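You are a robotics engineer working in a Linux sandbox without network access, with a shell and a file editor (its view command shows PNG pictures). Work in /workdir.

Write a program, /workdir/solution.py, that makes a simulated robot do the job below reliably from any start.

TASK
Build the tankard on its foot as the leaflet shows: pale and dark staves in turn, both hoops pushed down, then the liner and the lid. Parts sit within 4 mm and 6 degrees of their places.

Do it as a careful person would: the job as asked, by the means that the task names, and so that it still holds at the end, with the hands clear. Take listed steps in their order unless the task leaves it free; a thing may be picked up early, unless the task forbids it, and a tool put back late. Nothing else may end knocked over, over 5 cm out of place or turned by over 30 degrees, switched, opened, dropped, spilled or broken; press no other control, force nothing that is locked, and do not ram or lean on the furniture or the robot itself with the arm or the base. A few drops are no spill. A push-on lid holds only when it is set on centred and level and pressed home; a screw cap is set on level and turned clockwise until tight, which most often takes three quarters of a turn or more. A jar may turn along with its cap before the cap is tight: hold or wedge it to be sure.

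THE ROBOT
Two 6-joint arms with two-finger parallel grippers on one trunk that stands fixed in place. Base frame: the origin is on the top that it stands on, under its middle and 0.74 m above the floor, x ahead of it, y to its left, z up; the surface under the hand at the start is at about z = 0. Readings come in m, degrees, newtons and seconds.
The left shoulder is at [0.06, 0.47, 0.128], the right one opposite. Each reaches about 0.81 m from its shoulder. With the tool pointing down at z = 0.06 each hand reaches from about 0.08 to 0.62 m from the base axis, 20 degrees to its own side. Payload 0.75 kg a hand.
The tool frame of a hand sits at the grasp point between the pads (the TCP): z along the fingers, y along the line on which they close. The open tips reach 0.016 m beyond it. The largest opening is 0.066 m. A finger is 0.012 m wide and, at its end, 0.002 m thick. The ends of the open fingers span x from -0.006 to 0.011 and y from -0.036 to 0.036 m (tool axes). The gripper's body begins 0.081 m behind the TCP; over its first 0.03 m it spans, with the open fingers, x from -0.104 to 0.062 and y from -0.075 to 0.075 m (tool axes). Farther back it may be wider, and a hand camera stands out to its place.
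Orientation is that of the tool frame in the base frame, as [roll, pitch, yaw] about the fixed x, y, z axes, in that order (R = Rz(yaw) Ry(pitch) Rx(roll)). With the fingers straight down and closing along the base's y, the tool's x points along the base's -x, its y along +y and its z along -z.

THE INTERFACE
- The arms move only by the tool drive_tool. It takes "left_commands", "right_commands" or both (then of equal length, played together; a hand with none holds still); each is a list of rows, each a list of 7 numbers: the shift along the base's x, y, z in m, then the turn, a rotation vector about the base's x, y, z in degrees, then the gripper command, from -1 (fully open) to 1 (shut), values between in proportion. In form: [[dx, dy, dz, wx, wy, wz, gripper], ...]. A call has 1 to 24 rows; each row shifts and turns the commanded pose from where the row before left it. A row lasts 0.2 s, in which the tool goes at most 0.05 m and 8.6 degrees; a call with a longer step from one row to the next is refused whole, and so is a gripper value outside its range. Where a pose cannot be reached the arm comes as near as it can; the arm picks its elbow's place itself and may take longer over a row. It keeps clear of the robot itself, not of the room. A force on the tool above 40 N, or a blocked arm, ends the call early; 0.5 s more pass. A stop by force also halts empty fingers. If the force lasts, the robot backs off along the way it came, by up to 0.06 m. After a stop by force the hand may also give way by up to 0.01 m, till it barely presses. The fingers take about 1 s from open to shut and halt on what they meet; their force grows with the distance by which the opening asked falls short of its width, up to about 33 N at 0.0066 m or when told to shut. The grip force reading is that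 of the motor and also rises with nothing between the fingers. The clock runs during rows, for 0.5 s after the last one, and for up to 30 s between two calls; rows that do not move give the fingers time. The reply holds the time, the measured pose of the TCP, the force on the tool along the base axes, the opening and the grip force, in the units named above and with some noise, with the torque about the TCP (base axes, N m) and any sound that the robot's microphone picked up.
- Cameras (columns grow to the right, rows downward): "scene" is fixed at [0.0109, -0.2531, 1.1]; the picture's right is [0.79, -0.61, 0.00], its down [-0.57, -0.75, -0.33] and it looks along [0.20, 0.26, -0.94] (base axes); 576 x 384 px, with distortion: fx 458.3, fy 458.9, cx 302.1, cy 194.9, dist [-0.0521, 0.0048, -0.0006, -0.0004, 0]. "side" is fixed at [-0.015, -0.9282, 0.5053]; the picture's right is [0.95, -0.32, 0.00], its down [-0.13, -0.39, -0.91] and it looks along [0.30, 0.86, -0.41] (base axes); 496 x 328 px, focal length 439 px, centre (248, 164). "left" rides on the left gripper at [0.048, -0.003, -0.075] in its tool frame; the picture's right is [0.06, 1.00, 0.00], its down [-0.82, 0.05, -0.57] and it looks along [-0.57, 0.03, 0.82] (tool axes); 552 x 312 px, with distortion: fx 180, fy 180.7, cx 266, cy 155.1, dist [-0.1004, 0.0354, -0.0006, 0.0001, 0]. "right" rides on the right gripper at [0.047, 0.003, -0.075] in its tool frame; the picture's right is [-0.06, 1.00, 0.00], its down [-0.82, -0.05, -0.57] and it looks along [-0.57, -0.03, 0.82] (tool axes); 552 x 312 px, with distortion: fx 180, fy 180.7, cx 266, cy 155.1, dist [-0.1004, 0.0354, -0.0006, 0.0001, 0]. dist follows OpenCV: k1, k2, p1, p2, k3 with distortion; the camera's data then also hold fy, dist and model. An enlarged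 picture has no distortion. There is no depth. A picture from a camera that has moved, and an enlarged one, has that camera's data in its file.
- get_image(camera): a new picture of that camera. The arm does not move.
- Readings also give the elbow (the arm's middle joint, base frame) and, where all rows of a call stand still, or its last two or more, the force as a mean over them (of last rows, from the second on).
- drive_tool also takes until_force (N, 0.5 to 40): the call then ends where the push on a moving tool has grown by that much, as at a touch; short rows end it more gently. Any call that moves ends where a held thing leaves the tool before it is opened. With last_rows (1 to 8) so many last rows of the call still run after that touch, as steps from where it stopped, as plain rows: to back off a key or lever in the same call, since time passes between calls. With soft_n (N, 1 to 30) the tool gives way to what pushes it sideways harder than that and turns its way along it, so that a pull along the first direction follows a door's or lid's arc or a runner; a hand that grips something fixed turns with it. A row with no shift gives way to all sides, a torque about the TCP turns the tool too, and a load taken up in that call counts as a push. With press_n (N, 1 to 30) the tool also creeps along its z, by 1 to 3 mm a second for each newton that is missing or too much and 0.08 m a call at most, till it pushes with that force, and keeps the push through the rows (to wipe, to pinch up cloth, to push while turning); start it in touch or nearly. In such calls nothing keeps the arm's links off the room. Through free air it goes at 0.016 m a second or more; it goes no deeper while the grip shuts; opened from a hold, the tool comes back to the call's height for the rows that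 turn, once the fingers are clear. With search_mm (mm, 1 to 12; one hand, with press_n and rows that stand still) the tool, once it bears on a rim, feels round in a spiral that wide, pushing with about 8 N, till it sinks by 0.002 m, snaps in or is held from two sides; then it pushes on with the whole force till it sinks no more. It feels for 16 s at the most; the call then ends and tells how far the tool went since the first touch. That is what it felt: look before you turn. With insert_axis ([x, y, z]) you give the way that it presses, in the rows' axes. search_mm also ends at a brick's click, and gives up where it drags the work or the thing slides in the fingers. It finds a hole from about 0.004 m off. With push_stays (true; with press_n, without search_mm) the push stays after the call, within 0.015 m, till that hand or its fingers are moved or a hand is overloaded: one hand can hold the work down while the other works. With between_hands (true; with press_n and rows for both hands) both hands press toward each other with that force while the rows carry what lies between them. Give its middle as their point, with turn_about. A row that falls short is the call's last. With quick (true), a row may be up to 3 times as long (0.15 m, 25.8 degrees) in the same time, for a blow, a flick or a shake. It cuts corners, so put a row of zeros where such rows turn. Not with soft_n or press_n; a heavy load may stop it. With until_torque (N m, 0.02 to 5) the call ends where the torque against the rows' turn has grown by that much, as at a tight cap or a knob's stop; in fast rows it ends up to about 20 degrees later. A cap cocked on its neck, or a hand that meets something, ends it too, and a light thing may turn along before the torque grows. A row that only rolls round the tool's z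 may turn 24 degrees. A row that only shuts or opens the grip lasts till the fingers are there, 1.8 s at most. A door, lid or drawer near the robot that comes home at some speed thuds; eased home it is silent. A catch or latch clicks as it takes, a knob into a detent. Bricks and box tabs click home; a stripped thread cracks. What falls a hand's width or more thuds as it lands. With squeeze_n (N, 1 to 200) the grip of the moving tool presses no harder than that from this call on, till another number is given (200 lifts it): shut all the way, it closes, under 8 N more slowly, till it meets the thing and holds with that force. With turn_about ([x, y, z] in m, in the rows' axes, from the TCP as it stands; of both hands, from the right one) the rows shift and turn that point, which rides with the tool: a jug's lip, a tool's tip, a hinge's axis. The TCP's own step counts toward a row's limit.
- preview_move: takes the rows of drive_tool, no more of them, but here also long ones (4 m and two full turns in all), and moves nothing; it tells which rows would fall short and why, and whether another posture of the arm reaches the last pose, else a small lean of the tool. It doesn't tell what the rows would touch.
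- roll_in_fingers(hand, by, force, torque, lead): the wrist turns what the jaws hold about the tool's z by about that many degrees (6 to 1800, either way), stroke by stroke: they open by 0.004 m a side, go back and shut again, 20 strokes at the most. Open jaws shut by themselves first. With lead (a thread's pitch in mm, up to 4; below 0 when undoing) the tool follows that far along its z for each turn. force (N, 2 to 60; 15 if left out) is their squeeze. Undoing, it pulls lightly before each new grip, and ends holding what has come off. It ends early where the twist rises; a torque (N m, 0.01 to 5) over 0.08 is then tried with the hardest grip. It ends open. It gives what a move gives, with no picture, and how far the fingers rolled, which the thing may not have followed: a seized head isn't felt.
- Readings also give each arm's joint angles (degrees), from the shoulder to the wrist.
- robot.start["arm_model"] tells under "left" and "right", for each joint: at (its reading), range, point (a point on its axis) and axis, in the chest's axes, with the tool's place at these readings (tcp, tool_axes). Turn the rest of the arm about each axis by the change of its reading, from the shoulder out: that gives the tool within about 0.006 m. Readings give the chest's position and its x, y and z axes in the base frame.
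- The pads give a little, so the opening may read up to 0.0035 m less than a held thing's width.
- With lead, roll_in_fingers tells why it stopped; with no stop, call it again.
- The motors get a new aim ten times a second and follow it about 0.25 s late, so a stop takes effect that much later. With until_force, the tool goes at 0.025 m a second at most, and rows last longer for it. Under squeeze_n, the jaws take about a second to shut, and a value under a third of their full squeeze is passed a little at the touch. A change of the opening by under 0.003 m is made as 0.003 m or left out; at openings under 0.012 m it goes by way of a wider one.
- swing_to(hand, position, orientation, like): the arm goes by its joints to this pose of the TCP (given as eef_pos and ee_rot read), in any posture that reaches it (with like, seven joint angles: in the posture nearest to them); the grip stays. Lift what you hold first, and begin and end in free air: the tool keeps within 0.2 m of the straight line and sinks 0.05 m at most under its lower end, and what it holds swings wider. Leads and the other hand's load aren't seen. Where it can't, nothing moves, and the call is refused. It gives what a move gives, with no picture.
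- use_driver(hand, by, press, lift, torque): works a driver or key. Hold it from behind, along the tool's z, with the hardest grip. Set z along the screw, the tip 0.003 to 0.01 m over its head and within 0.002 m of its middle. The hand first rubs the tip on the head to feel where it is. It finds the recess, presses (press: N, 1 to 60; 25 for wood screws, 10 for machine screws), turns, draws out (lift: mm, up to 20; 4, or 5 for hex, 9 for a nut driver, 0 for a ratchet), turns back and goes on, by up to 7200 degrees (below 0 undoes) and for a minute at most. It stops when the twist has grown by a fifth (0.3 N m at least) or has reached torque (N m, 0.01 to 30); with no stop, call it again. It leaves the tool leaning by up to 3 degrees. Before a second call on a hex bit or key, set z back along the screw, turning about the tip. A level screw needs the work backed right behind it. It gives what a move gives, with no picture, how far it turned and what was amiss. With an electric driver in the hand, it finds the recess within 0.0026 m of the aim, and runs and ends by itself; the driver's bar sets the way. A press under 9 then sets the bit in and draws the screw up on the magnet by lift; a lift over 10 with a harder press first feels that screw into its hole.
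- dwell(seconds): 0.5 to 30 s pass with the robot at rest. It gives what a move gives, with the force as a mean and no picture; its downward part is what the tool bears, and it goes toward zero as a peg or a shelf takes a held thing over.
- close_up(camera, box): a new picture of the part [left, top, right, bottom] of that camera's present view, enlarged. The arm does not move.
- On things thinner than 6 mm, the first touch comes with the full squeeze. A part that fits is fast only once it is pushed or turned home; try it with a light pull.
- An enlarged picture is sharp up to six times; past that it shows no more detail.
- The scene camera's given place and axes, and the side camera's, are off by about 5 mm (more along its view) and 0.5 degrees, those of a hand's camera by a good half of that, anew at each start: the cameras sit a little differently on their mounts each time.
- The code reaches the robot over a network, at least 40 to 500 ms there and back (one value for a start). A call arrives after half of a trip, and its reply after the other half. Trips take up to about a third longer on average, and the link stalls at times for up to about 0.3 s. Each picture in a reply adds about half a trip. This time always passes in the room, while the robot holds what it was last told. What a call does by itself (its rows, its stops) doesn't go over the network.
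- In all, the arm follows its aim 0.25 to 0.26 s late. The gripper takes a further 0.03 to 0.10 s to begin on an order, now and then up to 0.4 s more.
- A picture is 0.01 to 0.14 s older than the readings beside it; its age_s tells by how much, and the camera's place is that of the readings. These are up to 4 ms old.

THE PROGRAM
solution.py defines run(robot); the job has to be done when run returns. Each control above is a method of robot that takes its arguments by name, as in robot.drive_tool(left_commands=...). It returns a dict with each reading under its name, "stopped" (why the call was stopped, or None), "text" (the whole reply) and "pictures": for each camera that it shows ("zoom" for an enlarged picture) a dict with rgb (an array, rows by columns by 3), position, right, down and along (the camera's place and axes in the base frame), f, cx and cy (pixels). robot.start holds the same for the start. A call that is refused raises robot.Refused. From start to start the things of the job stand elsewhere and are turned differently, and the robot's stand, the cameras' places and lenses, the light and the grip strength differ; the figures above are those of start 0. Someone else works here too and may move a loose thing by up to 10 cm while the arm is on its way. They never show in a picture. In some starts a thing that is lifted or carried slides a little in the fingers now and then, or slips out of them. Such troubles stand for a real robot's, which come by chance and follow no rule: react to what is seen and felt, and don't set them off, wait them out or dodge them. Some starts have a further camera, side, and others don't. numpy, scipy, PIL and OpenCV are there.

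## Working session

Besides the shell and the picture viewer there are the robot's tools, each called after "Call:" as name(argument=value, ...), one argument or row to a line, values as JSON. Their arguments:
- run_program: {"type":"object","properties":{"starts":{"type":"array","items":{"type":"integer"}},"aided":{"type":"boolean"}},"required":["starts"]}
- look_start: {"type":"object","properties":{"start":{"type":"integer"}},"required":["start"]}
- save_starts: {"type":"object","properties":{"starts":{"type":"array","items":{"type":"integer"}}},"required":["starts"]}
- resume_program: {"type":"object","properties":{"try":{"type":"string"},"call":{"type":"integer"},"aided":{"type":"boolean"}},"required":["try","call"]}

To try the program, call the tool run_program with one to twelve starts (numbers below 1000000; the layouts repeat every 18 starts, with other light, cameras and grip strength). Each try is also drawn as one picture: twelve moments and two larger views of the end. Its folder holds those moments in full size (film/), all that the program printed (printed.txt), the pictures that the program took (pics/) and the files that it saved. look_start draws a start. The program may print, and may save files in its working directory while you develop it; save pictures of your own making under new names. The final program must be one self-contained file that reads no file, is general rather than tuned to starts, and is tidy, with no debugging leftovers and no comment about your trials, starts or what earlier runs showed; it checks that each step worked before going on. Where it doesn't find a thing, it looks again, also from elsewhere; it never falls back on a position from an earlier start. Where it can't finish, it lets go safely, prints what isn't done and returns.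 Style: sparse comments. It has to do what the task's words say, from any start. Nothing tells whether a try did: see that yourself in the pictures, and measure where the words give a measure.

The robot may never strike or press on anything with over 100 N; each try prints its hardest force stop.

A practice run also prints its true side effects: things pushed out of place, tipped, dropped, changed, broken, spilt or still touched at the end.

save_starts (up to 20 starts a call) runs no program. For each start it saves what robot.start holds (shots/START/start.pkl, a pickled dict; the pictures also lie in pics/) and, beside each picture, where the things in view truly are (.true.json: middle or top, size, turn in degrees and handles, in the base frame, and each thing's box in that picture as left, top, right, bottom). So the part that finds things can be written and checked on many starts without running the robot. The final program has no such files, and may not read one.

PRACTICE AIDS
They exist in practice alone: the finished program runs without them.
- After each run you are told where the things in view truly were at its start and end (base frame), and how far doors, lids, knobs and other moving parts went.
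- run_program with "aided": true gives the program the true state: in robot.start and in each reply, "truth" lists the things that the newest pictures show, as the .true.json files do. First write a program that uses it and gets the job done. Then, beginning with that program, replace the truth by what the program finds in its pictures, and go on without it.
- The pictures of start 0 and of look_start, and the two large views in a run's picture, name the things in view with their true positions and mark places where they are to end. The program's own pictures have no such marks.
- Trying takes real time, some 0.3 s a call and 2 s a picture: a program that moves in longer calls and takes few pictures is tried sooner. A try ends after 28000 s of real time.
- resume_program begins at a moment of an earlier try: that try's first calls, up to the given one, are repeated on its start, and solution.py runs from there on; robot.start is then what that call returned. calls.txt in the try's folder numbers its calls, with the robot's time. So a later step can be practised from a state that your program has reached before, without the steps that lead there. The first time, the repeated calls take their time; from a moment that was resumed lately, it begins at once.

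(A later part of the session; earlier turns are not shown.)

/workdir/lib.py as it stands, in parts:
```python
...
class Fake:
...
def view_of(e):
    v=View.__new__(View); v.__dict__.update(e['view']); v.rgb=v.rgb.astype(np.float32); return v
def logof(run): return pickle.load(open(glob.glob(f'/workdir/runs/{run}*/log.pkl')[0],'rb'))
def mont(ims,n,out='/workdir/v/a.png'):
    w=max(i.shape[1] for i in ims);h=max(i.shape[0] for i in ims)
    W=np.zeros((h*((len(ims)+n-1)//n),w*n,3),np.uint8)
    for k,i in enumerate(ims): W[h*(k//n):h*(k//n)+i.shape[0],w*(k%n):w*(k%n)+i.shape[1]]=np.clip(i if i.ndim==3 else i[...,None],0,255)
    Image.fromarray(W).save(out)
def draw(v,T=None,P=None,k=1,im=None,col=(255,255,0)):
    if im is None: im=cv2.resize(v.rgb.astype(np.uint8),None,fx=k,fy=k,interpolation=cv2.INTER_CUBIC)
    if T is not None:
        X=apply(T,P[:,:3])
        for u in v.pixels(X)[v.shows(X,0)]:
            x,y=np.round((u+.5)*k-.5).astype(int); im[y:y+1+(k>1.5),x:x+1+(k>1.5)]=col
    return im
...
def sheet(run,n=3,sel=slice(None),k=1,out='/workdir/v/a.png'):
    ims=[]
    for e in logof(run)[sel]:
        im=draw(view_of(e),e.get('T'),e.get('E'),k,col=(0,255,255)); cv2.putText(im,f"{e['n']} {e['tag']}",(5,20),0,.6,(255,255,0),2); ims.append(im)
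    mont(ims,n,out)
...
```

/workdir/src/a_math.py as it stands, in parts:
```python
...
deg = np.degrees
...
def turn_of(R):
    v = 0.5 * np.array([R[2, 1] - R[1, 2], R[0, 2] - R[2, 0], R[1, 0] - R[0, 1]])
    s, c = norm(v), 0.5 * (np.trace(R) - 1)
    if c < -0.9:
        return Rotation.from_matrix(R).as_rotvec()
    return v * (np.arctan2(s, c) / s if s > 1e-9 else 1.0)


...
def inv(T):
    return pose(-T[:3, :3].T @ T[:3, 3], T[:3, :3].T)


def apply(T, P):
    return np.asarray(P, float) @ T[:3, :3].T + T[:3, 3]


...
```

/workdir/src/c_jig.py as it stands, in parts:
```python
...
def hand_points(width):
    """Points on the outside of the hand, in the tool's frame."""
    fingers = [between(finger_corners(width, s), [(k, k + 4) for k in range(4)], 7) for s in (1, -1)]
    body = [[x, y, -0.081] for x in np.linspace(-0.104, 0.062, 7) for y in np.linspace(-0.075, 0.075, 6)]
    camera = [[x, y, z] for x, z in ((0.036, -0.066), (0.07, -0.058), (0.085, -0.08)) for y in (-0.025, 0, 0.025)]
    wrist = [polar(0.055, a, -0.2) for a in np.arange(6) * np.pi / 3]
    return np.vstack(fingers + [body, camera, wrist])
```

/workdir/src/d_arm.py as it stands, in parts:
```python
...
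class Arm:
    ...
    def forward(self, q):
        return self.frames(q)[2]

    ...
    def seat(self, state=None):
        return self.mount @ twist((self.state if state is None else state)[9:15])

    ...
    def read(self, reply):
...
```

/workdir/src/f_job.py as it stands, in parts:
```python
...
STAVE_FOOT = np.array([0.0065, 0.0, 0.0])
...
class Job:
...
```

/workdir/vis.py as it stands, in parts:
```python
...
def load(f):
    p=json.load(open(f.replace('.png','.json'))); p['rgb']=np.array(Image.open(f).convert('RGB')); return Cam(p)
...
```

View /workdir/runs/020_start3/film.png

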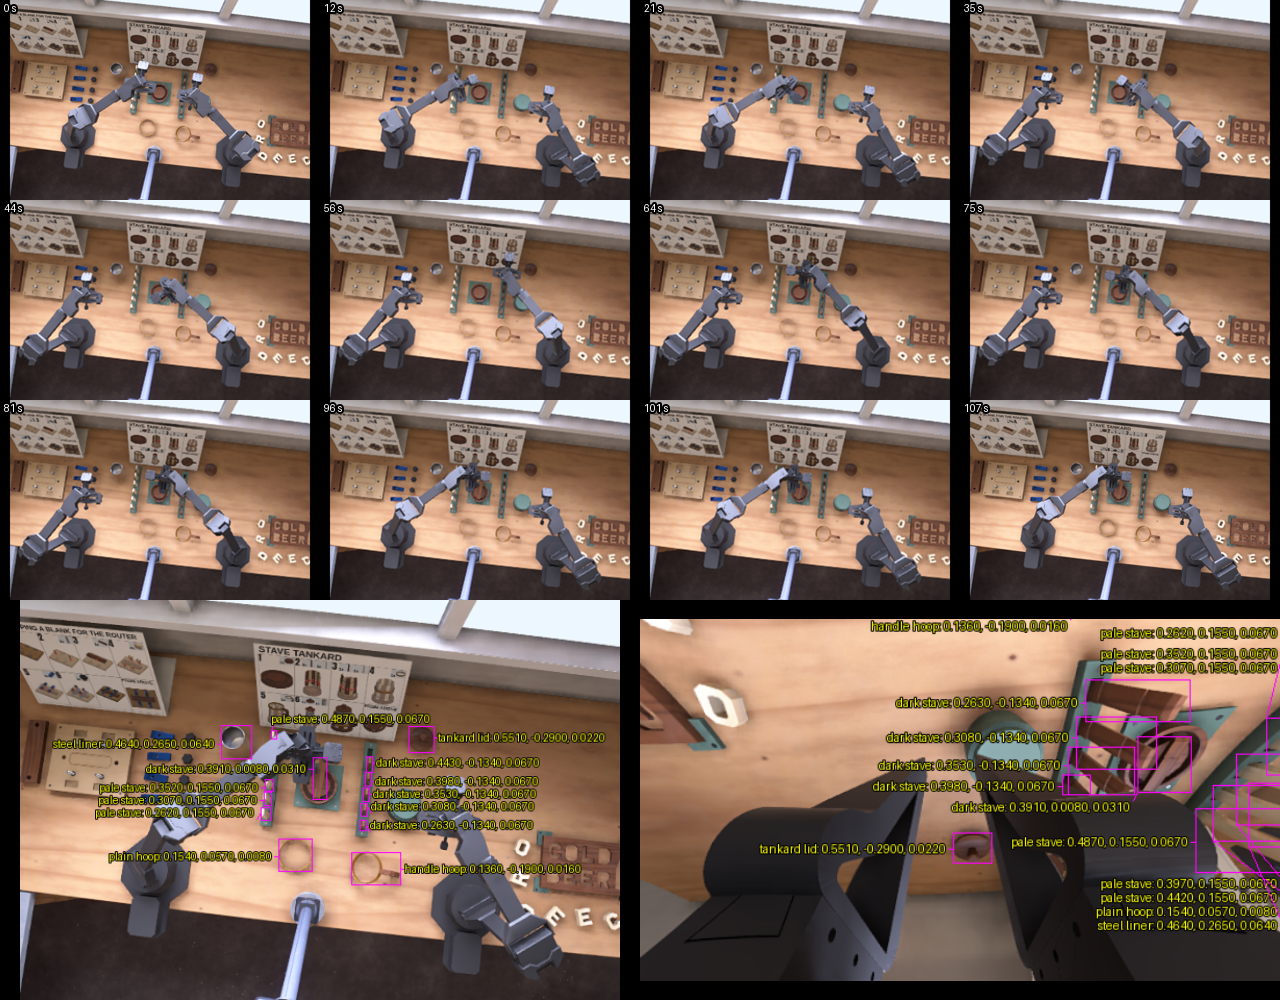

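```bash
cd /workdir; for s in 3 8; do echo == $s; grep -n -A16 "PLAN 30" runs/015_start$s/log.txt | cut -c1-130; done; diff <(sed -n '/def place_stave/,/def build/p' runs/015_start3/solution.py) <(sed -n '/def place_stave/,/def build/p' solution.py)
```

```text
== 3
11:[25] PLAN 30 (-1, 5) [('right', 0, 20), ('left', 30, 20)]
12-[28] fix right (69, 0.82) [-0.55  0.43 -0.52 -0.1  -0.05  0.07]
13-[30] settle [-0.06  0.26  0.  ] -0.53 [-0.   -0.09  0.26  0.05 -0.28  0.07] [1 1 1 1 1 1]
14-[31] width 7.80 [-0.66 -0.14 -2.52]
15-[34] stave 104 0.79 [ 0.03  1.02 -0.12  0.59  0.06  1.21]
16-[35] fix right (408, 0.84) [ 0.18 -0.36  0.41 -0.01  0.05  0.06]
17-[37] settle [ 1.29 -1.31 -0.  ] 4.70 [-0.08  0.13  0.21 -0.07 -0.38 -0.13] [1 1 1 1 1 1]
18-[38] settle [-1.19  0.13  0.  ] -1.80 [-0.03  0.71  0.24  0.1   0.05 -0.12] [1 1 1 1 1 1]
19-[39] settle [-1.31  0.19 -0.  ] 0.61 [ 0.11  0.43  0.29 -0.18 -0.01  0.21] [0 1 1 0 1 0]
20-[40] settle [-0.53  0.08 -0.  ] 3.31 [ 0.12  0.62 -0.53 -0.25  0.48  0.35] [0 1 1 0 1 0]
21-[41] entry [-0.47 -1.55  5.67] [ 0.05  0.79  1.04 -0.19 -1.    0.01]
22-[42] seat [ 0.13 -0.84  0.13] [-0.33 -0.04  0.22] [15.3 17.6  7.3]
23-[45] stave 106 0.64 [-0.45 -1.61  0.18  0.03  0.29  0.13]
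24-[49] fix left (290, 0.82) [-0.44  0.13 -0.18  0.01 -0.05 -0.01]
25-[51] settle [0.37 0.57 0.  ] -0.96 [ 0.11  0.09  0.05 -0.15 -0.12  0.25] [1 1 1 1 1 1]
26-[52] width 7.80 [ 0.5   0.16 -2.57]
27-[55] stave 103 0.80 [-0.07 -2.22  0.02 -0.06  0.36 -1.19]
--
96:[170] PLAN 300 (1, 3) [('left', 210, 10), ('right', 300, 0)]
97-[175] fix left (386, 0.81) [-0.22 -0.51 -0.28 -0.03 -0.09 -0.01]
98-[177] settle [-0.06 -0.89 -0.  ] 2.67 [-0.13 -0.08 -0.39  0.05  0.44 -0.3 ] [1 1 1 1 1 1]
99-[178] width 7.80 [-1.04 -0.42  1.26]
100-[182] stave 109 0.81 [-0.34  0.14  0.03  0.02 -0.11  0.85]
101-[183] fix left (371, 0.83) [-0.33 -0.24  0.19 -0.01  0.05  0.12]
102-[185] settle [ 0.91 -0.93 -0.  ] 1.94 [-0.14  0.39  0.27  0.08 -0.38 -0.07] [1 1 1 1 1 1]
103-[186] settle [-1.   -1.08 -0.  ] 4.44 [-0.02  0.34 -0.15 -0.15  0.3  -0.  ] [1 1 1 1 1 1]
104-[187] settle [-0.33 -0.76  0.  ] 5.63 [-0.02  0.3  -0.29 -0.1   0.29 -0.  ] [1 1 1 1 1 1]
105-[188] settle [-0.66  0.22  0.  ] 6.04 [-0.16  0.29 -0.36  0.32  0.41 -0.1 ] [1 0 0 1 0 1]
106-[189] settle [ 1.22 -0.27 -0.  ] 2.94 [ 0.04  0.29  0.26 -0.12 -0.43  0.04] [0 1 1 0 1 0]
107-[190] settle [ 0.07  0.22 -0.  ] 4.84 [ 0.04  0.03  0.35 -0.02 -0.29  0.03] [0 1 1 0 1 0]
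108-[191] entry [ 0.44 -0.11 16.04] [ 0.    0.74 -0.42 -0.12  0.37  0.  ]
109-[192] entry [ 0.63 -1.16  9.35] [ 0.    1.43 -0.41 -0.15  0.31  0.  ]
110-[193] seat [0.75 0.49 0.24] [ 0.04  0.18 -0.09] [ 12.5 -19.5   8.5]
111-[196] stave 118 0.86 [ 0.34 -0.7   0.32  0.02 -0.05 -1.04]
112-[201] fix right (228, 0.78) [-0.02  0.22 -0.13  0.04  0.08  0.07]
== 8
11:[25] PLAN 30 (-1, 5) [('right', 0, 20), ('left', 30, 15)]
12-[28] fix right (69, 0.82) [-0.34 -0.32 -0.22  0.05 -0.03  0.04]
13-[30] settle [ 0.05 -0.14  0.  ] -2.95 [-0.02  0.14  0.32 -0.02 -0.39 -0.09] [1 1 1 1 1 1]
14-[31] width 7.60 [-0.14  0.16 -3.34]
15-[34] stave 111 0.84 [ 0.07  0.85  0.01  0.23 -0.08  0.92]
16-[35] fix right (375, 0.78) [-0.16 -0.15  0.28  0.01  0.01 -0.03]
17-[37] settle [ 0.66 -1.45  0.  ] -0.31 [-0.    0.61  0.19 -0.27 -0.28  0.17] [1 1 1 1 1 1]
18-[38] settle [ 0.95 -1.28  0.  ] -0.25 [-0.15  0.86 -0.27  0.07  0.07 -0.31] [1 1 1 1 1 1]
19-[39] settle [ 0.31  1.   -0.  ] 3.45 [ 0.01  0.85 -0.91  0.14  0.65 -0.03] [1 1 1 1 1 1]
20-[40] settle [ 0.29 -0.16 -0.  ] 3.18 [ 0.16  0.56 -0.39 -0.34  0.23  0.08] [1 0 0 1 0 1]
21-[41] entry [-2.06 -3.14  1.96] [-0.    1.25  0.78 -0.02 -0.35 -0.07]
22-[42] seat [-0.05  0.2   0.12] [ 0.05 -0.1  -0.26] [15.4 19.1  7. ]
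23-[45] stave 80 0.58 [-0.38 -1.93  0.15 -0.22  0.08  0.51]
24-[49] fix left (275, 0.83) [ 0.47  0.1   0.42  0.08  0.04 -0.11]
25-[51] settle [-0.23  0.96  0.01] -10.23 [ 0.06  0.45  1.09  0.05 -0.99  0.38] [1 1 1 1 1 1]
26-[52] width 7.60 [  0.3    1.29 -10.52]
27-[55] stave 114 0.93 [ 0.32 -1.56  0.02 -0.1   0.13 -0.83]
--
110:[183] PLAN 300 (1, 3) [('left', 210, 5), ('right', 300, 0)]
111-[188] fix left (300, 0.75) [ 0.25  0.19 -1.21 -0.18  0.11  0.06]
112-[190] settle [-0.94  0.64  0.  ] -1.59 [ 0.12 -0.03  0.37 -0.07 -0.18  0.4 ] [1 1 1 1 1 1]
113-[191] width 7.60 [-0.11  1.04 -1.99]
114-[195] stave 116 0.90 [ 0.39 -1.35  0.28 -0.66  0.3  -0.09]
115-[196] fix left (291, 0.82) [-0.35  0.27  0.39 -0.02  0.07  0.02]
116-[198] settle [-0.97  0.87 -0.  ] 5.00 [0.07 0.12 0.15 0.03 0.06 0.22] [1 1 1 1 1 1]
117-[199] settle [-1.29 -0.25 -0.  ] 3.05 [-0.12  0.09  0.57  0.14 -0.21  0.04] [1 1 1 1 1 1]
118-[200] settle [-0.24 -0.25 -0.  ] 5.30 [ 0.11  0.07  0.21 -0.25 -0.12  0.17] [0 1 1 0 1 0]
119-[201] entry [-0.38 -2.67  6.83] [ 0.01  1.11  0.76  0.09 -0.49  0.06]
120-[202] seat [-0.3  -1.64  0.38] [-0.33  0.12 -0.14] [ 13.7 -22.2   7.3]
121-[205] stave 119 0.87 [ 0.   -2.26  0.15 -0.05 -0.07 -0.03]
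122-[210] fix right (224, 0.77) [-0.09  0.63 -0.1  -0.03  0.12  0.05]
123-[212] settle [1.56 0.41 0.  ] -4.23 [ 0.14  0.6  -0.27 -0.23 -0.16  0.08] [1 1 1 1 1 1]
124-[213] settle [0.17 0.3  0.  ] -0.23 [ 0.12  0.21 -0.32 -0.21  0.25  0.11] [0 1 1 0 1 0]
125-[214] width 7.60 [-0.19  0.28  0.26]
126-[217] stave 94 0.75 [ 0.05 -2.37  2.54 -0.36  0.01 -0.78]
1c1
<     def place_stave(self, arm, held, angle):
---
>     def place_stave(self, arm, angle):
3,43c3,11
<         outward, along = slot[:3, 0], slot[:3, 1]
<         free = sum(s for s in (1, -1) if (angle + 30 * s) % 360 not in self.bench.standing)
<         spread = spread_of([0.0015, 0.002, 0.002], [3, 1, 1.5], [0.0045, 0, 0.11])
< 
<         def tool_for(T):
<             return T @ inv(held) @ inv(arm.seat())
< 
<         def foot():
<             return apply(inv(slot) @ arm.camera() @ held, STAVE_FOOT) - STAVE_FOOT
< 
<         depth = BOSS_TOP - GROOVE_FLOOR
<         mouth = moved(slot, UP * depth + along * free * 0.0008)
<         wait = moved(mouth, UP * 0.016 + outward * (0.012 if free else 0.02) + along * free * 0.016)
<         arm.travel(tool_for(wait), self.bench.ground(), [apply(arm.seat() @ held, STAVE_POINTS)], speed=0.7)
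<         for attempt in range(5):
<             fit, view = self.see_stave(arm, arm.camera() @ held, spread, self.bench.solids())
<             if fit.share < 0.5:
<                 raise Trouble('stave not seen in hand')
<             held = fit.T
<             self.fix(arm, [view], [solid(arm.camera() @ held, STAVE_CORE)])
<             point = apply(arm.seat() @ held, STAVE_FOOT)
<             back = UP * 0.004 + outward * (0.004 if free else 0.008) + along * free * 0.004
<             arm.go(tool_for(moved(mouth, back + UP * 0.008)), step=0.01)
<             arm.settle(tool_for(mouth), point, 0.007, back, 0.0006)
<             q = arm.q
<             for push in range(2):
<                 if foot()[2] > depth - 0.004:
<                     arm.sink(point, BOSS_TOP - 0.008 - 0.002 * push, rest=2)
<                     note('entry', foot() * 1e3, deg(arm.q - q))
<             if foot()[2] < depth - 0.004:
<                 break
<             arm.go(raised(arm.tool(), 0.008), tool_for(wait), step=0.01, gently=True)
<         arm.go(tool_for(moved(slot, -UP * 0.001 - along * free * 0.0004)), step=0.004, rest=2)
<         note('seat', foot() * 1e3, twist_of(inv(slot) @ arm.camera() @ held)[3:] * 57, arm.force)
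<         if foot()[2] > 0.0015:
<             arm.sink(point, GROOVE_FLOOR - 0.003, rest=2)
<             note('seat', foot() * 1e3, twist_of(inv(slot) @ arm.camera() @ held)[3:] * 57, arm.force)
<         arm.set_grip(0.024, wait=3)
<         T = arm.tool()
<         arm.go(moved(T, unit(UP - T[:3, 2]) * 0.035), step=0.012, gently=True)
<         fit, view = self.see_stave(arm, slot, spread_of([0.0005, 0.0015, 0.004], 1.5), self.bench.solids())
---
>         aside = slot[:3, 1] * sum(s for s in (1, -1) if (angle + 30 * s) % 360 not in self.bench.standing)
>         away = slot[:3, 0] + aside if aside.any() else 2 * slot[:3, 0]
>         mouth = moved(slot, UP * (BOSS_TOP - GROOVE_FLOOR) + aside * 0.0008)
>         wait = moved(mouth, UP * 0.016 + away * 0.012)
>         self.travel(arm, wait @ inv(arm.held))
>         self.enter(arm, mouth, STAVE_FOOT, wait, (UP + away) * 0.004, 0.004, 0.0006)
>         self.lower(arm, moved(slot, -aside * 0.0004), STAVE_FOOT)
>         self.let_go(arm, 0.024)
>         self.see(arm, STAVE, slot, spread_of([0.0005, 0.0015, 0.004], 1.5))
```

```bash
cd /workdir; cat > t12.py <<'E'
from lib import *
for s in (3,8):
    X=np.load(f'runs/020_start{s}/trace.npy')
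    for r in X[(X[:,0]>=32)&(X[:,0]<=47)]: print(int(r[0]),deg(r[2:8]-r[8:14]),deg(r[8:14]).round(0),r[14:17],r[17:20])
L=logof('020_start3')
ims=[]
for e in L:
    if 30<e['n']<60:
        im=draw(view_of(e),e.get('T'),e.get('E'),1,col=(0,255,255)); cv2.putText(im,f"{e['n']} {e['tag']}",(5,20),0,.6,(255,255,0),2); ims.append(im)
mont(ims,2)
E
python3 t12.py; ls runs/020_start3/film
```

```text
32 [ 0.08 -2.57 -0.56 -0.2  -0.24 -0.23] [ 43.  27.  66. -13.  72.  39.] [-0.7 -1.6 -7.6] [ 0.22 -0.32  0.07]
33 [ 0.22 -0.58 -1.2   0.32  0.43  0.31] [ 47.  45.  35.  14.  83. -49.] [8.9 9.  6.3] [-0.38  0.21  0.05]
36 [ 0.59 -2.78 -0.03  0.9   0.15  0.65] [ 49.  42.  42.  14.  80. -48.] [23.5 21.6  5.6] [-0.21 -0.04  0.11]
37 [ 0.77 -2.79  0.11  0.77 -0.03  0.58] [ 49.  39.  48.  13.  76. -49.] [21.6 20.5  5.5] [-0.25 -0.1   0.11]
38 [ 0.76 -2.67 -0.42  0.73  0.38  0.58] [ 49.  38.  49.  14.  76. -48.] [12.6  9.4 -1.8] [ 0.27 -0.48 -0.04]
39 [ 0.94 -2.53 -0.4   1.06  0.37  0.82] [ 49.  38.  49.  14.  76. -49.] [21.2 18.2  3.7] [-0.2  -0.22  0.04]
40 [ 0.81 -2.44 -0.53  0.66  0.32  0.68] [ 49.  38.  49.  14.  76. -48.] [ 7.2  3.2 -2.8] [ 0.2  -0.43  0.01]
41 [ 1.02 -2.71  0.1   0.67 -0.08  1.1 ] [ 50.  39.  48.  14.  76. -49.] [22.2 20.   4.4] [-0.21 -0.15  0.14]
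42 [ 0.73 -2.95  0.54  0.98 -0.25  0.51] [ 50.  39.  48.  14.  76. -48.] [21.4 20.7  5.6] [-0.27 -0.16  0.07]
43 [ 0.77 -2.35 -0.65  0.58  0.52  0.94] [ 49.  38.  49.  14.  76. -48.] [13.  10.8  0.6] [ 0.21 -0.37  0.07]
44 [ 0.7  -0.03 -0.8   0.78  0.77  0.55] [ 49.  39.  49.  14.  75. -48.] [ -6.1 -11.5  -1.2] [ 0.23 -0.49 -0.05]
45 [ 0.7  -2.02  0.05  1.12  0.15  0.03] [ 49.  39.  51.  14.  73. -49.] [19.6 16.9  6.6] [-0.27 -0.14  0.  ]
46 [ 0.08 -1.98 -0.49  0.29  0.18  0.  ] [ 50.  39.  52.  14.  73. -49.] [12.7 15.2  4. ] [-0.15  0.02  0.02]
47 [-0.15 -2.54 -1.21  0.16  0.38  0.24] [ 50.  38.  47.  14.  79. -48.] [-2.2 -1.  -7.4] [ 0.34 -0.17 -0.05]
32 [ 0.04 -2.65 -0.29  0.   -0.09 -0.14] [ 45.  28.  66. -16.  71.  46.] [ 1.9  2.  -5.3] [ 0.13 -0.24  0.06]
33 [ 0.22 -0.75 -0.82  0.4   0.36 -0.14] [ 49.  46.  34.  11.  83. -42.] [-2.8 -3.4  0.6] [-0.17  0.01 -0.02]
36 [ 0.67 -2.9   0.13  0.89  0.08  0.41] [ 50.  42.  43.  10.  78. -42.] [22.1 22.3  5.2] [-0.29 -0.24  0.02]
37 [ 0.92 -2.79  0.08  0.69  0.36  0.57] [ 51.  39.  49.  10.  74. -42.] [21.  21.1  4.1] [-0.09 -0.22  0.  ]
38 [ 1.09 -2.89 -0.02  0.46  0.52  0.93] [ 50.  39.  49.  11.  74. -42.] [22.3 20.3  3.6] [-0.11 -0.23  0.06]
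39 [ 1.01 -3.07  0.83  1.06 -0.18  0.7 ] [ 51.  39.  48.  10.  75. -42.] [23.  20.4  4.6] [-0.23 -0.25  0.13]
40 [ 1.   -2.84  0.14  0.54  0.27  0.99] [ 51.  39.  49.  11.  74. -42.] [19.6 17.5  3.3] [-0.07 -0.25  0.03]
41 [ 1.03 -2.53 -0.24  0.84  0.51  1.  ] [ 51.  38.  49.  11.  74. -42.] [21.9 19.2  4.1] [-0.16 -0.27  0.08]
42 [ 0.93  0.14 -0.72  0.93  0.65  0.81] [ 51.  39.  50.  11.  74. -42.] [-0.1 -6.2  3.4] [-0.17 -0.42 -0.01]
43 [ 0.42 -1.98  0.    0.88  0.    0.29] [ 50.  39.  51.  10.  72. -43.] [9.8 8.6 0.8] [ 0.05 -0.29  0.  ]
44 [ 0.23 -1.95 -0.02  0.21 -0.03  0.1 ] [ 51.  39.  52.  11.  72. -43.] [10.7 11.1  1.7] [ 0.18 -0.27 -0.01]
45 [-0.11 -2.61 -1.    0.03  0.14  0.32] [ 51.  39.  47.  11.  77. -42.] [-0.7  0.2 -6.8] [ 0.32 -0.13 -0.05]
47 [-0.04 -1.19  0.02 -0.22  0.06  0.24] [ 38. -21. 112.  -2.  86.  37.] [8.4 6.9 3.6] [ 0.25 -0.24  0.06]
00_0s.png
01_12s.png
02_21s.png
03_35s.png
04_44s.png
05_56s.png
06_64s.png
07_75s.png
08_81s.png
09_96s.png
10_101s.png
11_107s.png
```

View /workdir/v/a.png

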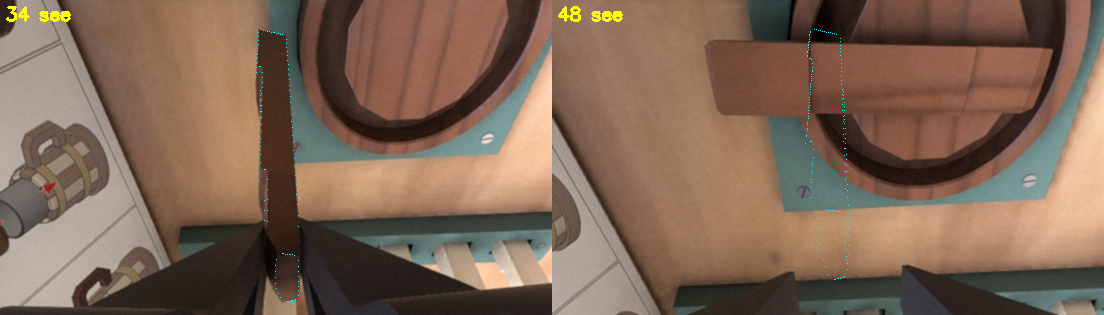

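```bash
cd /workdir; cat > t12.py <<'E'
from lib import *
for s in (3,8):
    job=Job(Fake(s)); arm=job.arms[-1]
    X=np.load(f'runs/020_start{s}/trace.npy'); e=[e for e in logof(f'020_start{s}') if e['n']==34][0]
    S=e['cam']@e['T']; q0=X[X[:,0]==33][0,8:14]; F0=arm.forward(q0)
    tool=e['cam']@inv(arm.seat())
    for r in X[(X[:,0]>=33)&(X[:,0]<=45)]:
        T=tool@inv(F0)@arm.forward(r[8:14]); P=T@inv(tool)@S
        print(int(r[0]),apply(P,STAVE_FOOT)*1e3,deg(turn_of(P[:3,:3])), 'body', apply(T,hand_points(0.008)).max(0)*1e3, r[14:17])
    if s==3:
        H=apply(T,hand_points(0.008)); print(H[np.argsort(H[:,2])][[56,57,58,59,60]]*1e3)
E
python3 t12.py
```

```text
33 [69.1  -1.47 33.07] [-0.15 -0.52  0.59] body [141.07  67.25 366.24] [8.9 9.  6.3]
36 [56.05 -2.27 28.38] [-0.67 -0.29 -0.15] body [127.78  68.38 361.72] [23.5 21.6  5.6]
37 [47.2  -1.43 28.7 ] [-0.39 -0.97  0.04] body [116.85  67.82 361.88] [21.6 20.5  5.5]
38 [47.44 -2.18 27.49] [-0.04 -0.46 -0.93] body [119.38  66.94 360.63] [12.6  9.4 -1.8]
39 [45.02  0.84 28.93] [-0.07 -0.91  0.21] body [115.15  68.73 362.03] [21.2 18.2  3.7]
40 [44.4   0.12 29.43] [ 0.3  -0.16 -0.9 ] body [117.53  67.78 362.48] [ 7.2  3.2 -2.8]
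41 [43.67  4.79 27.46] [ 0.38 -0.59  0.48] body [115.25  71.14 360.45] [22.2 20.   4.4]
42 [42.68  6.09 29.05] [ 0.26 -0.67  0.26] body [113.64  72.68 362.06] [21.4 20.7  5.6]
43 [44.52  2.76 30.14] [ 0.67 -0.53 -0.59] body [115.75  68.48 363.02] [13.  10.8  0.6]
44 [43.38  1.37 19.64] [-0.04  0.07 -0.95] body [117.53  70.48 352.82] [ -6.1 -11.5  -1.2]
45 [47.43  0.11 10.03] [-0.38 -1.05 -0.02] body [116.76  69.37 343.19] [19.6 16.9  6.6]
[[ 56.77 -87.57 192.68]
 [ 86.76 -87.65 193.39]
 [116.76 -87.72 194.1 ]
 [-33.35 -61.23 199.66]
 [  1.69 -62.57 200.05]]
33 [69.21 -2.89 32.33] [-0.69 -0.05 -0.37] body [141.55  67.53 361.69] [-2.8 -3.4  0.6]
36 [56.32 -3.34 28.12] [-0.59 -0.35  0.26] body [128.65  67.06 357.42] [22.1 22.3  5.2]
37 [48.58 -2.76 28.37] [-0.02 -1.19  0.23] body [118.28  65.29 357.39] [21.  21.1  4.1]
38 [51.19 -2.49 25.68] [ 0.42 -0.67 -0.53] body [121.34  63.6  354.62] [22.3 20.3  3.6]
39 [46.15  0.7  30.67] [ 0.13 -1.12  0.55] body [116.58  68.55 359.66] [23.  20.4  4.6]
40 [46.21 -0.94 30.2 ] [ 0.6  -0.44 -0.33] body [117.39  64.15 359.1 ] [19.6 17.5  3.3]
41 [42.5   1.71 32.25] [ 0.58 -0.97  0.75] body [113.69  67.94 361.1 ] [21.9 19.2  4.1]
42 [39.18 -0.78 19.72] [-0.45 -0.17  0.7 ] body [112.76  69.64 349.01] [-0.1 -6.2  3.4]
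43 [49.52 -4.44 10.87] [-0.19 -1.01  0.32] body [119.92  64.42 339.98] [9.8 8.6 0.8]
44 [44.89 -1.12 11.51] [ 0.23 -0.41  0.3 ] body [117.13  66.02 340.55] [10.7 11.1  1.7]
45 [42.26 -7.07 37.89] [-0.53  0.1   0.62] body [116.58  63.59 367.21] [-0.7  0.2 -6.8]
```

View /workdir/runs/020_start3/film/07_75s.png

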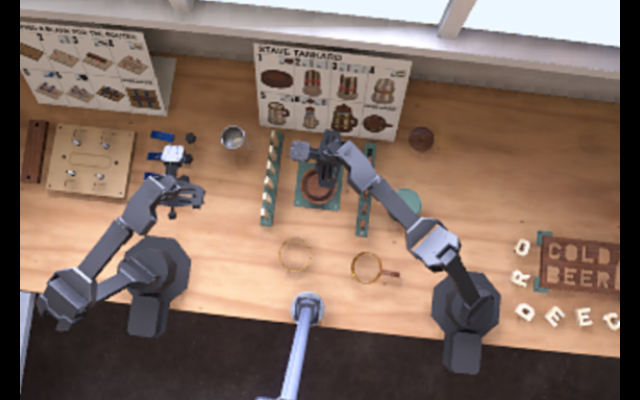

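```bash
cd /workdir; grep -A14 "PLAN 30 " runs/020_start2/log.txt | cut -c1-120; for s in 0 1 2 6 10 16; do echo == $s; grep -E "TRUTH staves" runs/020_start$s/log.txt;  python3 - <<E
import re
L=open('runs/020_start$s/log.txt').read().split('\n')
o=[]
for i,l in enumerate(L):
    if 'TRUTH staves' in l: break
    if ' seat ' in l and ' see ' in L[i+1]: o.append(L[i+1].split()[4])
print(' '.join(o))
E
done
```

```text
[25] PLAN 30 (-1, 5) [('right', 30, 25)]
[28] fix right (54, 0.75) [-0.41  0.13 -0.36 -0.07 -0.02  0.05]
[30] settle [0.34 0.99 0.  ] -2.97 [ 0.05  0.28  0.09  0.14 -0.21 -0.14] [1 1 1 1 1 1]
[32] width 7.80 [ 0.01  0.58 -2.67]
[36] see right 110 0.82 [-0.15  0.24  0.36  0.11 -0.18  1.28]
[37] fix right (444, 0.8) [-0.05  0.38  0.3  -0.13  0.14 -0.03]
[39] settle [ 3.2  -5.87  0.  ] 6.16 [-0.21  0.35 -0.62 -0.7  -0.02 -0.09] [1 1 1 1 1 1]
[40] settle [ 2.41 -1.48 -0.  ] 1.02 [-0.34  0.3   0.7   0.4  -0.82 -0.64] [1 1 1 1 1 1]
[41] settle [ 1.9  -2.12 -0.  ] 2.48 [ 0.13  0.1   0.52 -0.61 -0.71 -0.34] [1 1 1 1 1 1]
[42] settle [ 1.15  0.45 -0.  ] 4.17 [-0.04  0.48 -0.28  0.17  0.02 -0.09] [1 1 1 1 1 1]
[43] settle [1.47 1.1  0.  ] 6.42 [-0.13  0.29 -0.28  0.47  0.01 -0.35] [0 1 1 0 1 0]
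[44] settle [ 0.18 -1.49 -0.  ] 5.42 [ 0.02 -0.11  0.42 -0.29 -0.29 -0.35] [1 1 1 1 1 1]
[45] settle [-1.56  1.37  0.  ] 5.64 [ 0.16 -0.26  0.7  -0.05 -0.35  0.4 ] [1 0 0 1 0 1]
[46] entry [-1.92  0.8  -1.43  0.42  0.31 -0.32]
[47] entry [-2.63  0.84 -6.94  0.32  0.82 -0.26]
== 0
[292] TRUTH staves 12 staves [-0.25 -0.17 71.  ] zmax 71.00 tilt 0
0.78 0.80 0.88 0.83 0.85 0.79 0.72 0.81 0.82 0.71 0.77 0.86 0.85
== 1
[330] TRUTH staves 12 staves [ 0.92 -0.58 71.  ] zmax 71.00 tilt 0
0.79 0.69 0.86 0.80 0.79 0.85 0.80 0.85 0.86 0.84 0.77 0.81 0.84 0.77
== 2
[339] TRUTH staves 12 staves [-0.58 -1.08 67.67] zmax 71.00 tilt 90
0.35 0.89 0.86 0.74 0.82 0.80 0.91 0.81 0.84 0.70 0.85 0.85 0.88 0.81
== 6
[317] TRUTH staves 12 staves [-0.08  0.   71.  ] zmax 71.00 tilt 0
0.79 0.92 0.94 0.86 0.84 0.86 0.89 0.72 0.85 0.67 0.90 0.91 0.84
== 10
[306] TRUTH staves 12 staves [ 0.17 -0.17 71.  ] zmax 71.00 tilt 0
0.65 0.86 0.85 0.80 0.67 0.89 0.87 0.61 0.76 0.75 0.89 0.42 0.85
== 16
[316] TRUTH staves 12 staves [ 0.5  -0.33 71.  ] zmax 71.00 tilt 0
0.78 0.82 0.92 0.74 0.87 0.80 0.73 0.70 0.80 0.84 0.82 0.86 0.81
```

```bash
cd /workdir; for s in 0 6; do echo == $s; sed -n '/TRUTH staves/,$p' runs/020_start$s/log.txt | grep -vE "SPOT|settle" | awk '/PLAN handle/{f=1} f' | head -42 | cut -c1-170; done
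```

```text
== 0
[367] PLAN handle hoop 2.18 right 15.00 -160.42 [  0.   -78.43]
[370] see right 186 0.79 [-0.47 -0.31  0.82 -0.04  0.16  0.39]
[373] width 15.50 [ 0.61 -0.46 -0.77]
[375] see right 102 0.73 [ 4.69 -0.76  2.07  0.29 -0.68  0.58]
[379] fix left (363, 0.69) [-0.01  0.07  0.05  0.02 -0.03  0.04]
[380] see right 96 0.70 [-0.71  1.61 -0.2  -0.94  0.01 -0.79]
[381] fix right (221, 0.73) [ 0.02 -0.68 -0.08  0.06 -0.05  0.16]
[381] see right 98 0.72 [ 0.25  0.29  0.1   0.21 -0.03 -0.25]
[382] see left 105 0.44 [-3.91  3.89 -4.5   0.98  0.3  -1.81]
[382] fused [-4.95  1.17 -3.    0.69  0.03 -0.96]
[385] entry [ 0.67 -0.1  -8.02 -0.2  -0.61  0.49]
[386] see right 81 0.65 [ 3.36 -0.51  2.3  -0.26  0.22  0.45]
[387] fix right (190, 0.76) [ 0.67  0.14  0.59 -0.07  0.1   0.06]
[387] see right 83 0.68 [ 0.02 -0.32  0.03 -0.08 -0.01  0.24]
[388] see left 64 0.32 [-4.85 -1.43 -4.17 -0.73 -0.95  0.21]
[388] fused [ 0.   -0.3   0.02 -0.07 -0.01  0.21]
[388] entry [ 4.53 -0.95 -6.53 -0.61 -0.5   1.11]
[393] fix right (335, 0.72) [-0.3   0.35 -0.38 -0.12 -0.13 -0.09]
[395] see left 81 0.51 [-0.43  1.86 -4.43  4.12  1.95  0.65]
[395] see right 93 0.44 [-0.18 -0.05 -3.78  4.01 -0.36 -0.32]
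[395] see left 56 0.27 [-1.75  1.17 -9.34  4.67 -4.19  1.06]
[395] see right 97 0.37 [  1.36  -1.44 -15.34   0.52   2.32   2.7 ]
[395] see left 44 0.20 [ 2.69  1.85 -7.05  2.82 -4.55  2.33]
[395] see right 67 0.24 [ 0.32  1.41 -4.85  4.46  2.23  3.55]
[395] see left 41 0.19 [-1.22 -1.49 -5.88  1.09  7.15  5.08]
[395] see right 59 0.21 [-0.66 -1.36 -4.73 -3.42 -3.41 -2.32]
[395] LOST the handle hoop is not on the tankard
[400] see right 27 0.12 [-3.09 -3.85 -0.04 -1.48  1.88 -4.64]
[401] see right 19 0.08 [-1.06 -0.14 -0.67 -1.16  0.08 -0.68]
[402] see right 35 0.12 [ 4.39 -4.37 -3.01  7.06  3.01  7.41]
[405] see right 0 0.00 [0. 0. 0. 0. 0. 0.]
[406] see right 35 0.16 [11.81  2.36 -2.66  0.04 -1.18  1.63]
[407] see right 37 0.13 [10.16 -1.57 -6.78  2.41  1.65  5.78]
[410] see right 30 0.11 [10.97  0.88 -5.33 -2.99  0.79 -4.22]
[411] see right 45 0.18 [11.27  1.83 -4.93  1.42  0.97  0.44]
[412] see right 28 0.10 [ 1.09  0.7   0.8  -0.51 -0.76 -1.  ]
[417] see right 11 0.04 [ 0.24 -3.68 -0.42  1.46 -0.18  2.81]
[420] see right 0 0.00 [0. 0. 0. 0. 0. 0.]
[421] see right 34 0.15 [10.55  5.83 -4.76 -0.7   0.13 -2.05]
[422] see right 38 0.14 [ 9.73 -3.14 -4.21  0.03 -1.69  1.92]
[425] see right 32 0.13 [12.59 -0.48 -6.07 -1.53 -0.15 -1.44]
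[426] see right 25 0.10 [  8.6  -10.03  -2.82   0.69   0.49  -1.22]
== 6
[388] PLAN handle hoop 7.27 right 15.00 88.02 [  0.   -78.43]
[392] see right 221 0.84 [ 1.27 -1.13  0.61 -1.12 -0.47  1.66]
[397] width 15.60 [ 0.38 -0.02  1.22]
[399] see right 100 0.70 [ 5.1  -0.4   2.01 -0.18 -0.93 -0.57]
[404] fix left (416, 0.78) [ 0.1   0.15 -0.14 -0.   -0.01 -0.01]
[405] see right 92 0.67 [ 2.26  0.98  1.19 -1.66 -0.34 -0.91]
[406] fix right (223, 0.79) [-0.52 -0.19 -0.31  0.34 -0.02 -0.02]
[406] see right 91 0.66 [ 0.01 -0.01 -0.01 -0.04 -0.03  0.  ]
[407] see left 74 0.30 [-6.46 -0.53 -5.15  1.02 -0.06 -0.37]
[407] fused [-0.   -0.01 -0.02 -0.04 -0.02  0.  ]
[410] entry [ 1.07  1.2   4.16  0.3   0.68 -0.23]
[411] entry [ 1.29  3.22  1.65  0.49  0.45 -0.54]
[413] see right 69 0.46 [ 0.65  0.01  2.72 -1.74 -0.24 -0.35]
[414] fix right (194, 0.68) [ 0.41  0.13  0.03 -0.06  0.07  0.1 ]
[414] see right 69 0.55 [ 2.12  0.85  7.42  0.44  6.43 -0.73]
[415] see left 37 0.16 [-0.78 -2.86  1.74  2.25  3.69  1.99]
[415] fused [ 1.81  0.8   7.25  0.39  5.99 -0.65]
[422] entry [ 0.65  0.29  1.99  0.19  0.39 -0.18]
[423] entry [ 0.02 -1.09 -6.76 -0.62 -0.28 -0.15]
[424] see right 45 0.42 [ 1.89  2.7  12.69 -1.89  5.04 -2.2 ]
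[424] see right 64 0.72 [ 4.41 -2.88 32.25 -1.69 25.94  2.99]
[425] fix right (143, 0.55) [ 0.63 -0.08  0.48 -0.08  0.04  0.05]
[425] see right 64 0.70 [-0.09 -1.27 -0.35  0.   -0.17  1.45]
[426] see left 29 0.18 [-1.25 -4.53  7.61  0.14  5.01  4.48]
[426] fused [-0.03 -1.23 -0.27  0.01 -0.15  1.26]
[426] entry [ 4.69 -4.67 24.73 -2.06 25.51  3.88]
[428] see right 53 0.48 [-1.03 -4.46 -1.76 -2.62  0.25  3.33]
[429] fix right (154, 0.63) [-0.22  0.22 -0.64  0.06 -0.01 -0.01]
[429] see right 66 0.60 [ 0.39 -0.81  3.94 -0.29  2.92  0.6 ]
[430] see left 34 0.14 [-1.03 -0.15 -0.23  0.92  0.97 -0.06]
[430] fused [ 0.31 -0.74  3.52 -0.29  2.51  0.54]
[437] entry [ 0.59 -0.38 -8.75 -0.56 -0.85  0.18]
[438] see right 71 0.82 [ 0.69  2.61 12.68  0.87  9.62 -1.88]
[439] fix right (184, 0.61) [-0.15 -0.22  1.2  -0.23  0.06 -0.08]
[439] see right 64 0.68 [ 0.21 -0.46 -7.63 -0.73 -5.34  0.47]
[440] see left 98 0.52 [-1.87  4.5   3.53  6.35  3.43 -1.41]
[440] fused [ 2.2   4.29 -0.75  3.99 -1.11 -1.46]
[440] entry [ 3.55  6.96  1.62  3.92  7.54 -3.52]
[441] entry [ 3.25  7.19  1.77  3.91  7.59 -3.55]
[443] see right 93 0.87 [-2.13 -2.14 -3.25  0.59 -1.91 -0.4 ]
[444] fix right (347, 0.83) [ 0.37 -0.45  0.26 -0.15 -0.03  0.02]
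[444] see right 66 0.69 [-0.    0.98  0.99 -0.52  0.38 -0.67]
```

```bash
cd /workdir; cat >> lib.py <<'E'
def show(items,n=2,k=1.5,out='/workdir/v/a.png',dots=True):
    """items: (run, call, index among that call's entries)"""
    ims=[]
    for run,c,i in items:
        e=[e for e in logof(run) if e['n']==c][i]
        im=draw(view_of(e),e.get('T') if dots else None,e.get('E'),k,col=(0,255,255)); cv2.putText(im,f"{run[-2:]} {e['n']} {e['tag']}",(5,20),0,.6,(255,255,0),2); ims.append(im)
    mont(ims,n,out)
E
python3 -c "
from lib import *
show([('020_start6',392,0),('020_start6',399,0),('020_start6',405,0),('020_start6',407,0),('020_start0',395,0),('020_start0',395,1)],k=1.7)"
```

```text
(no output)
```

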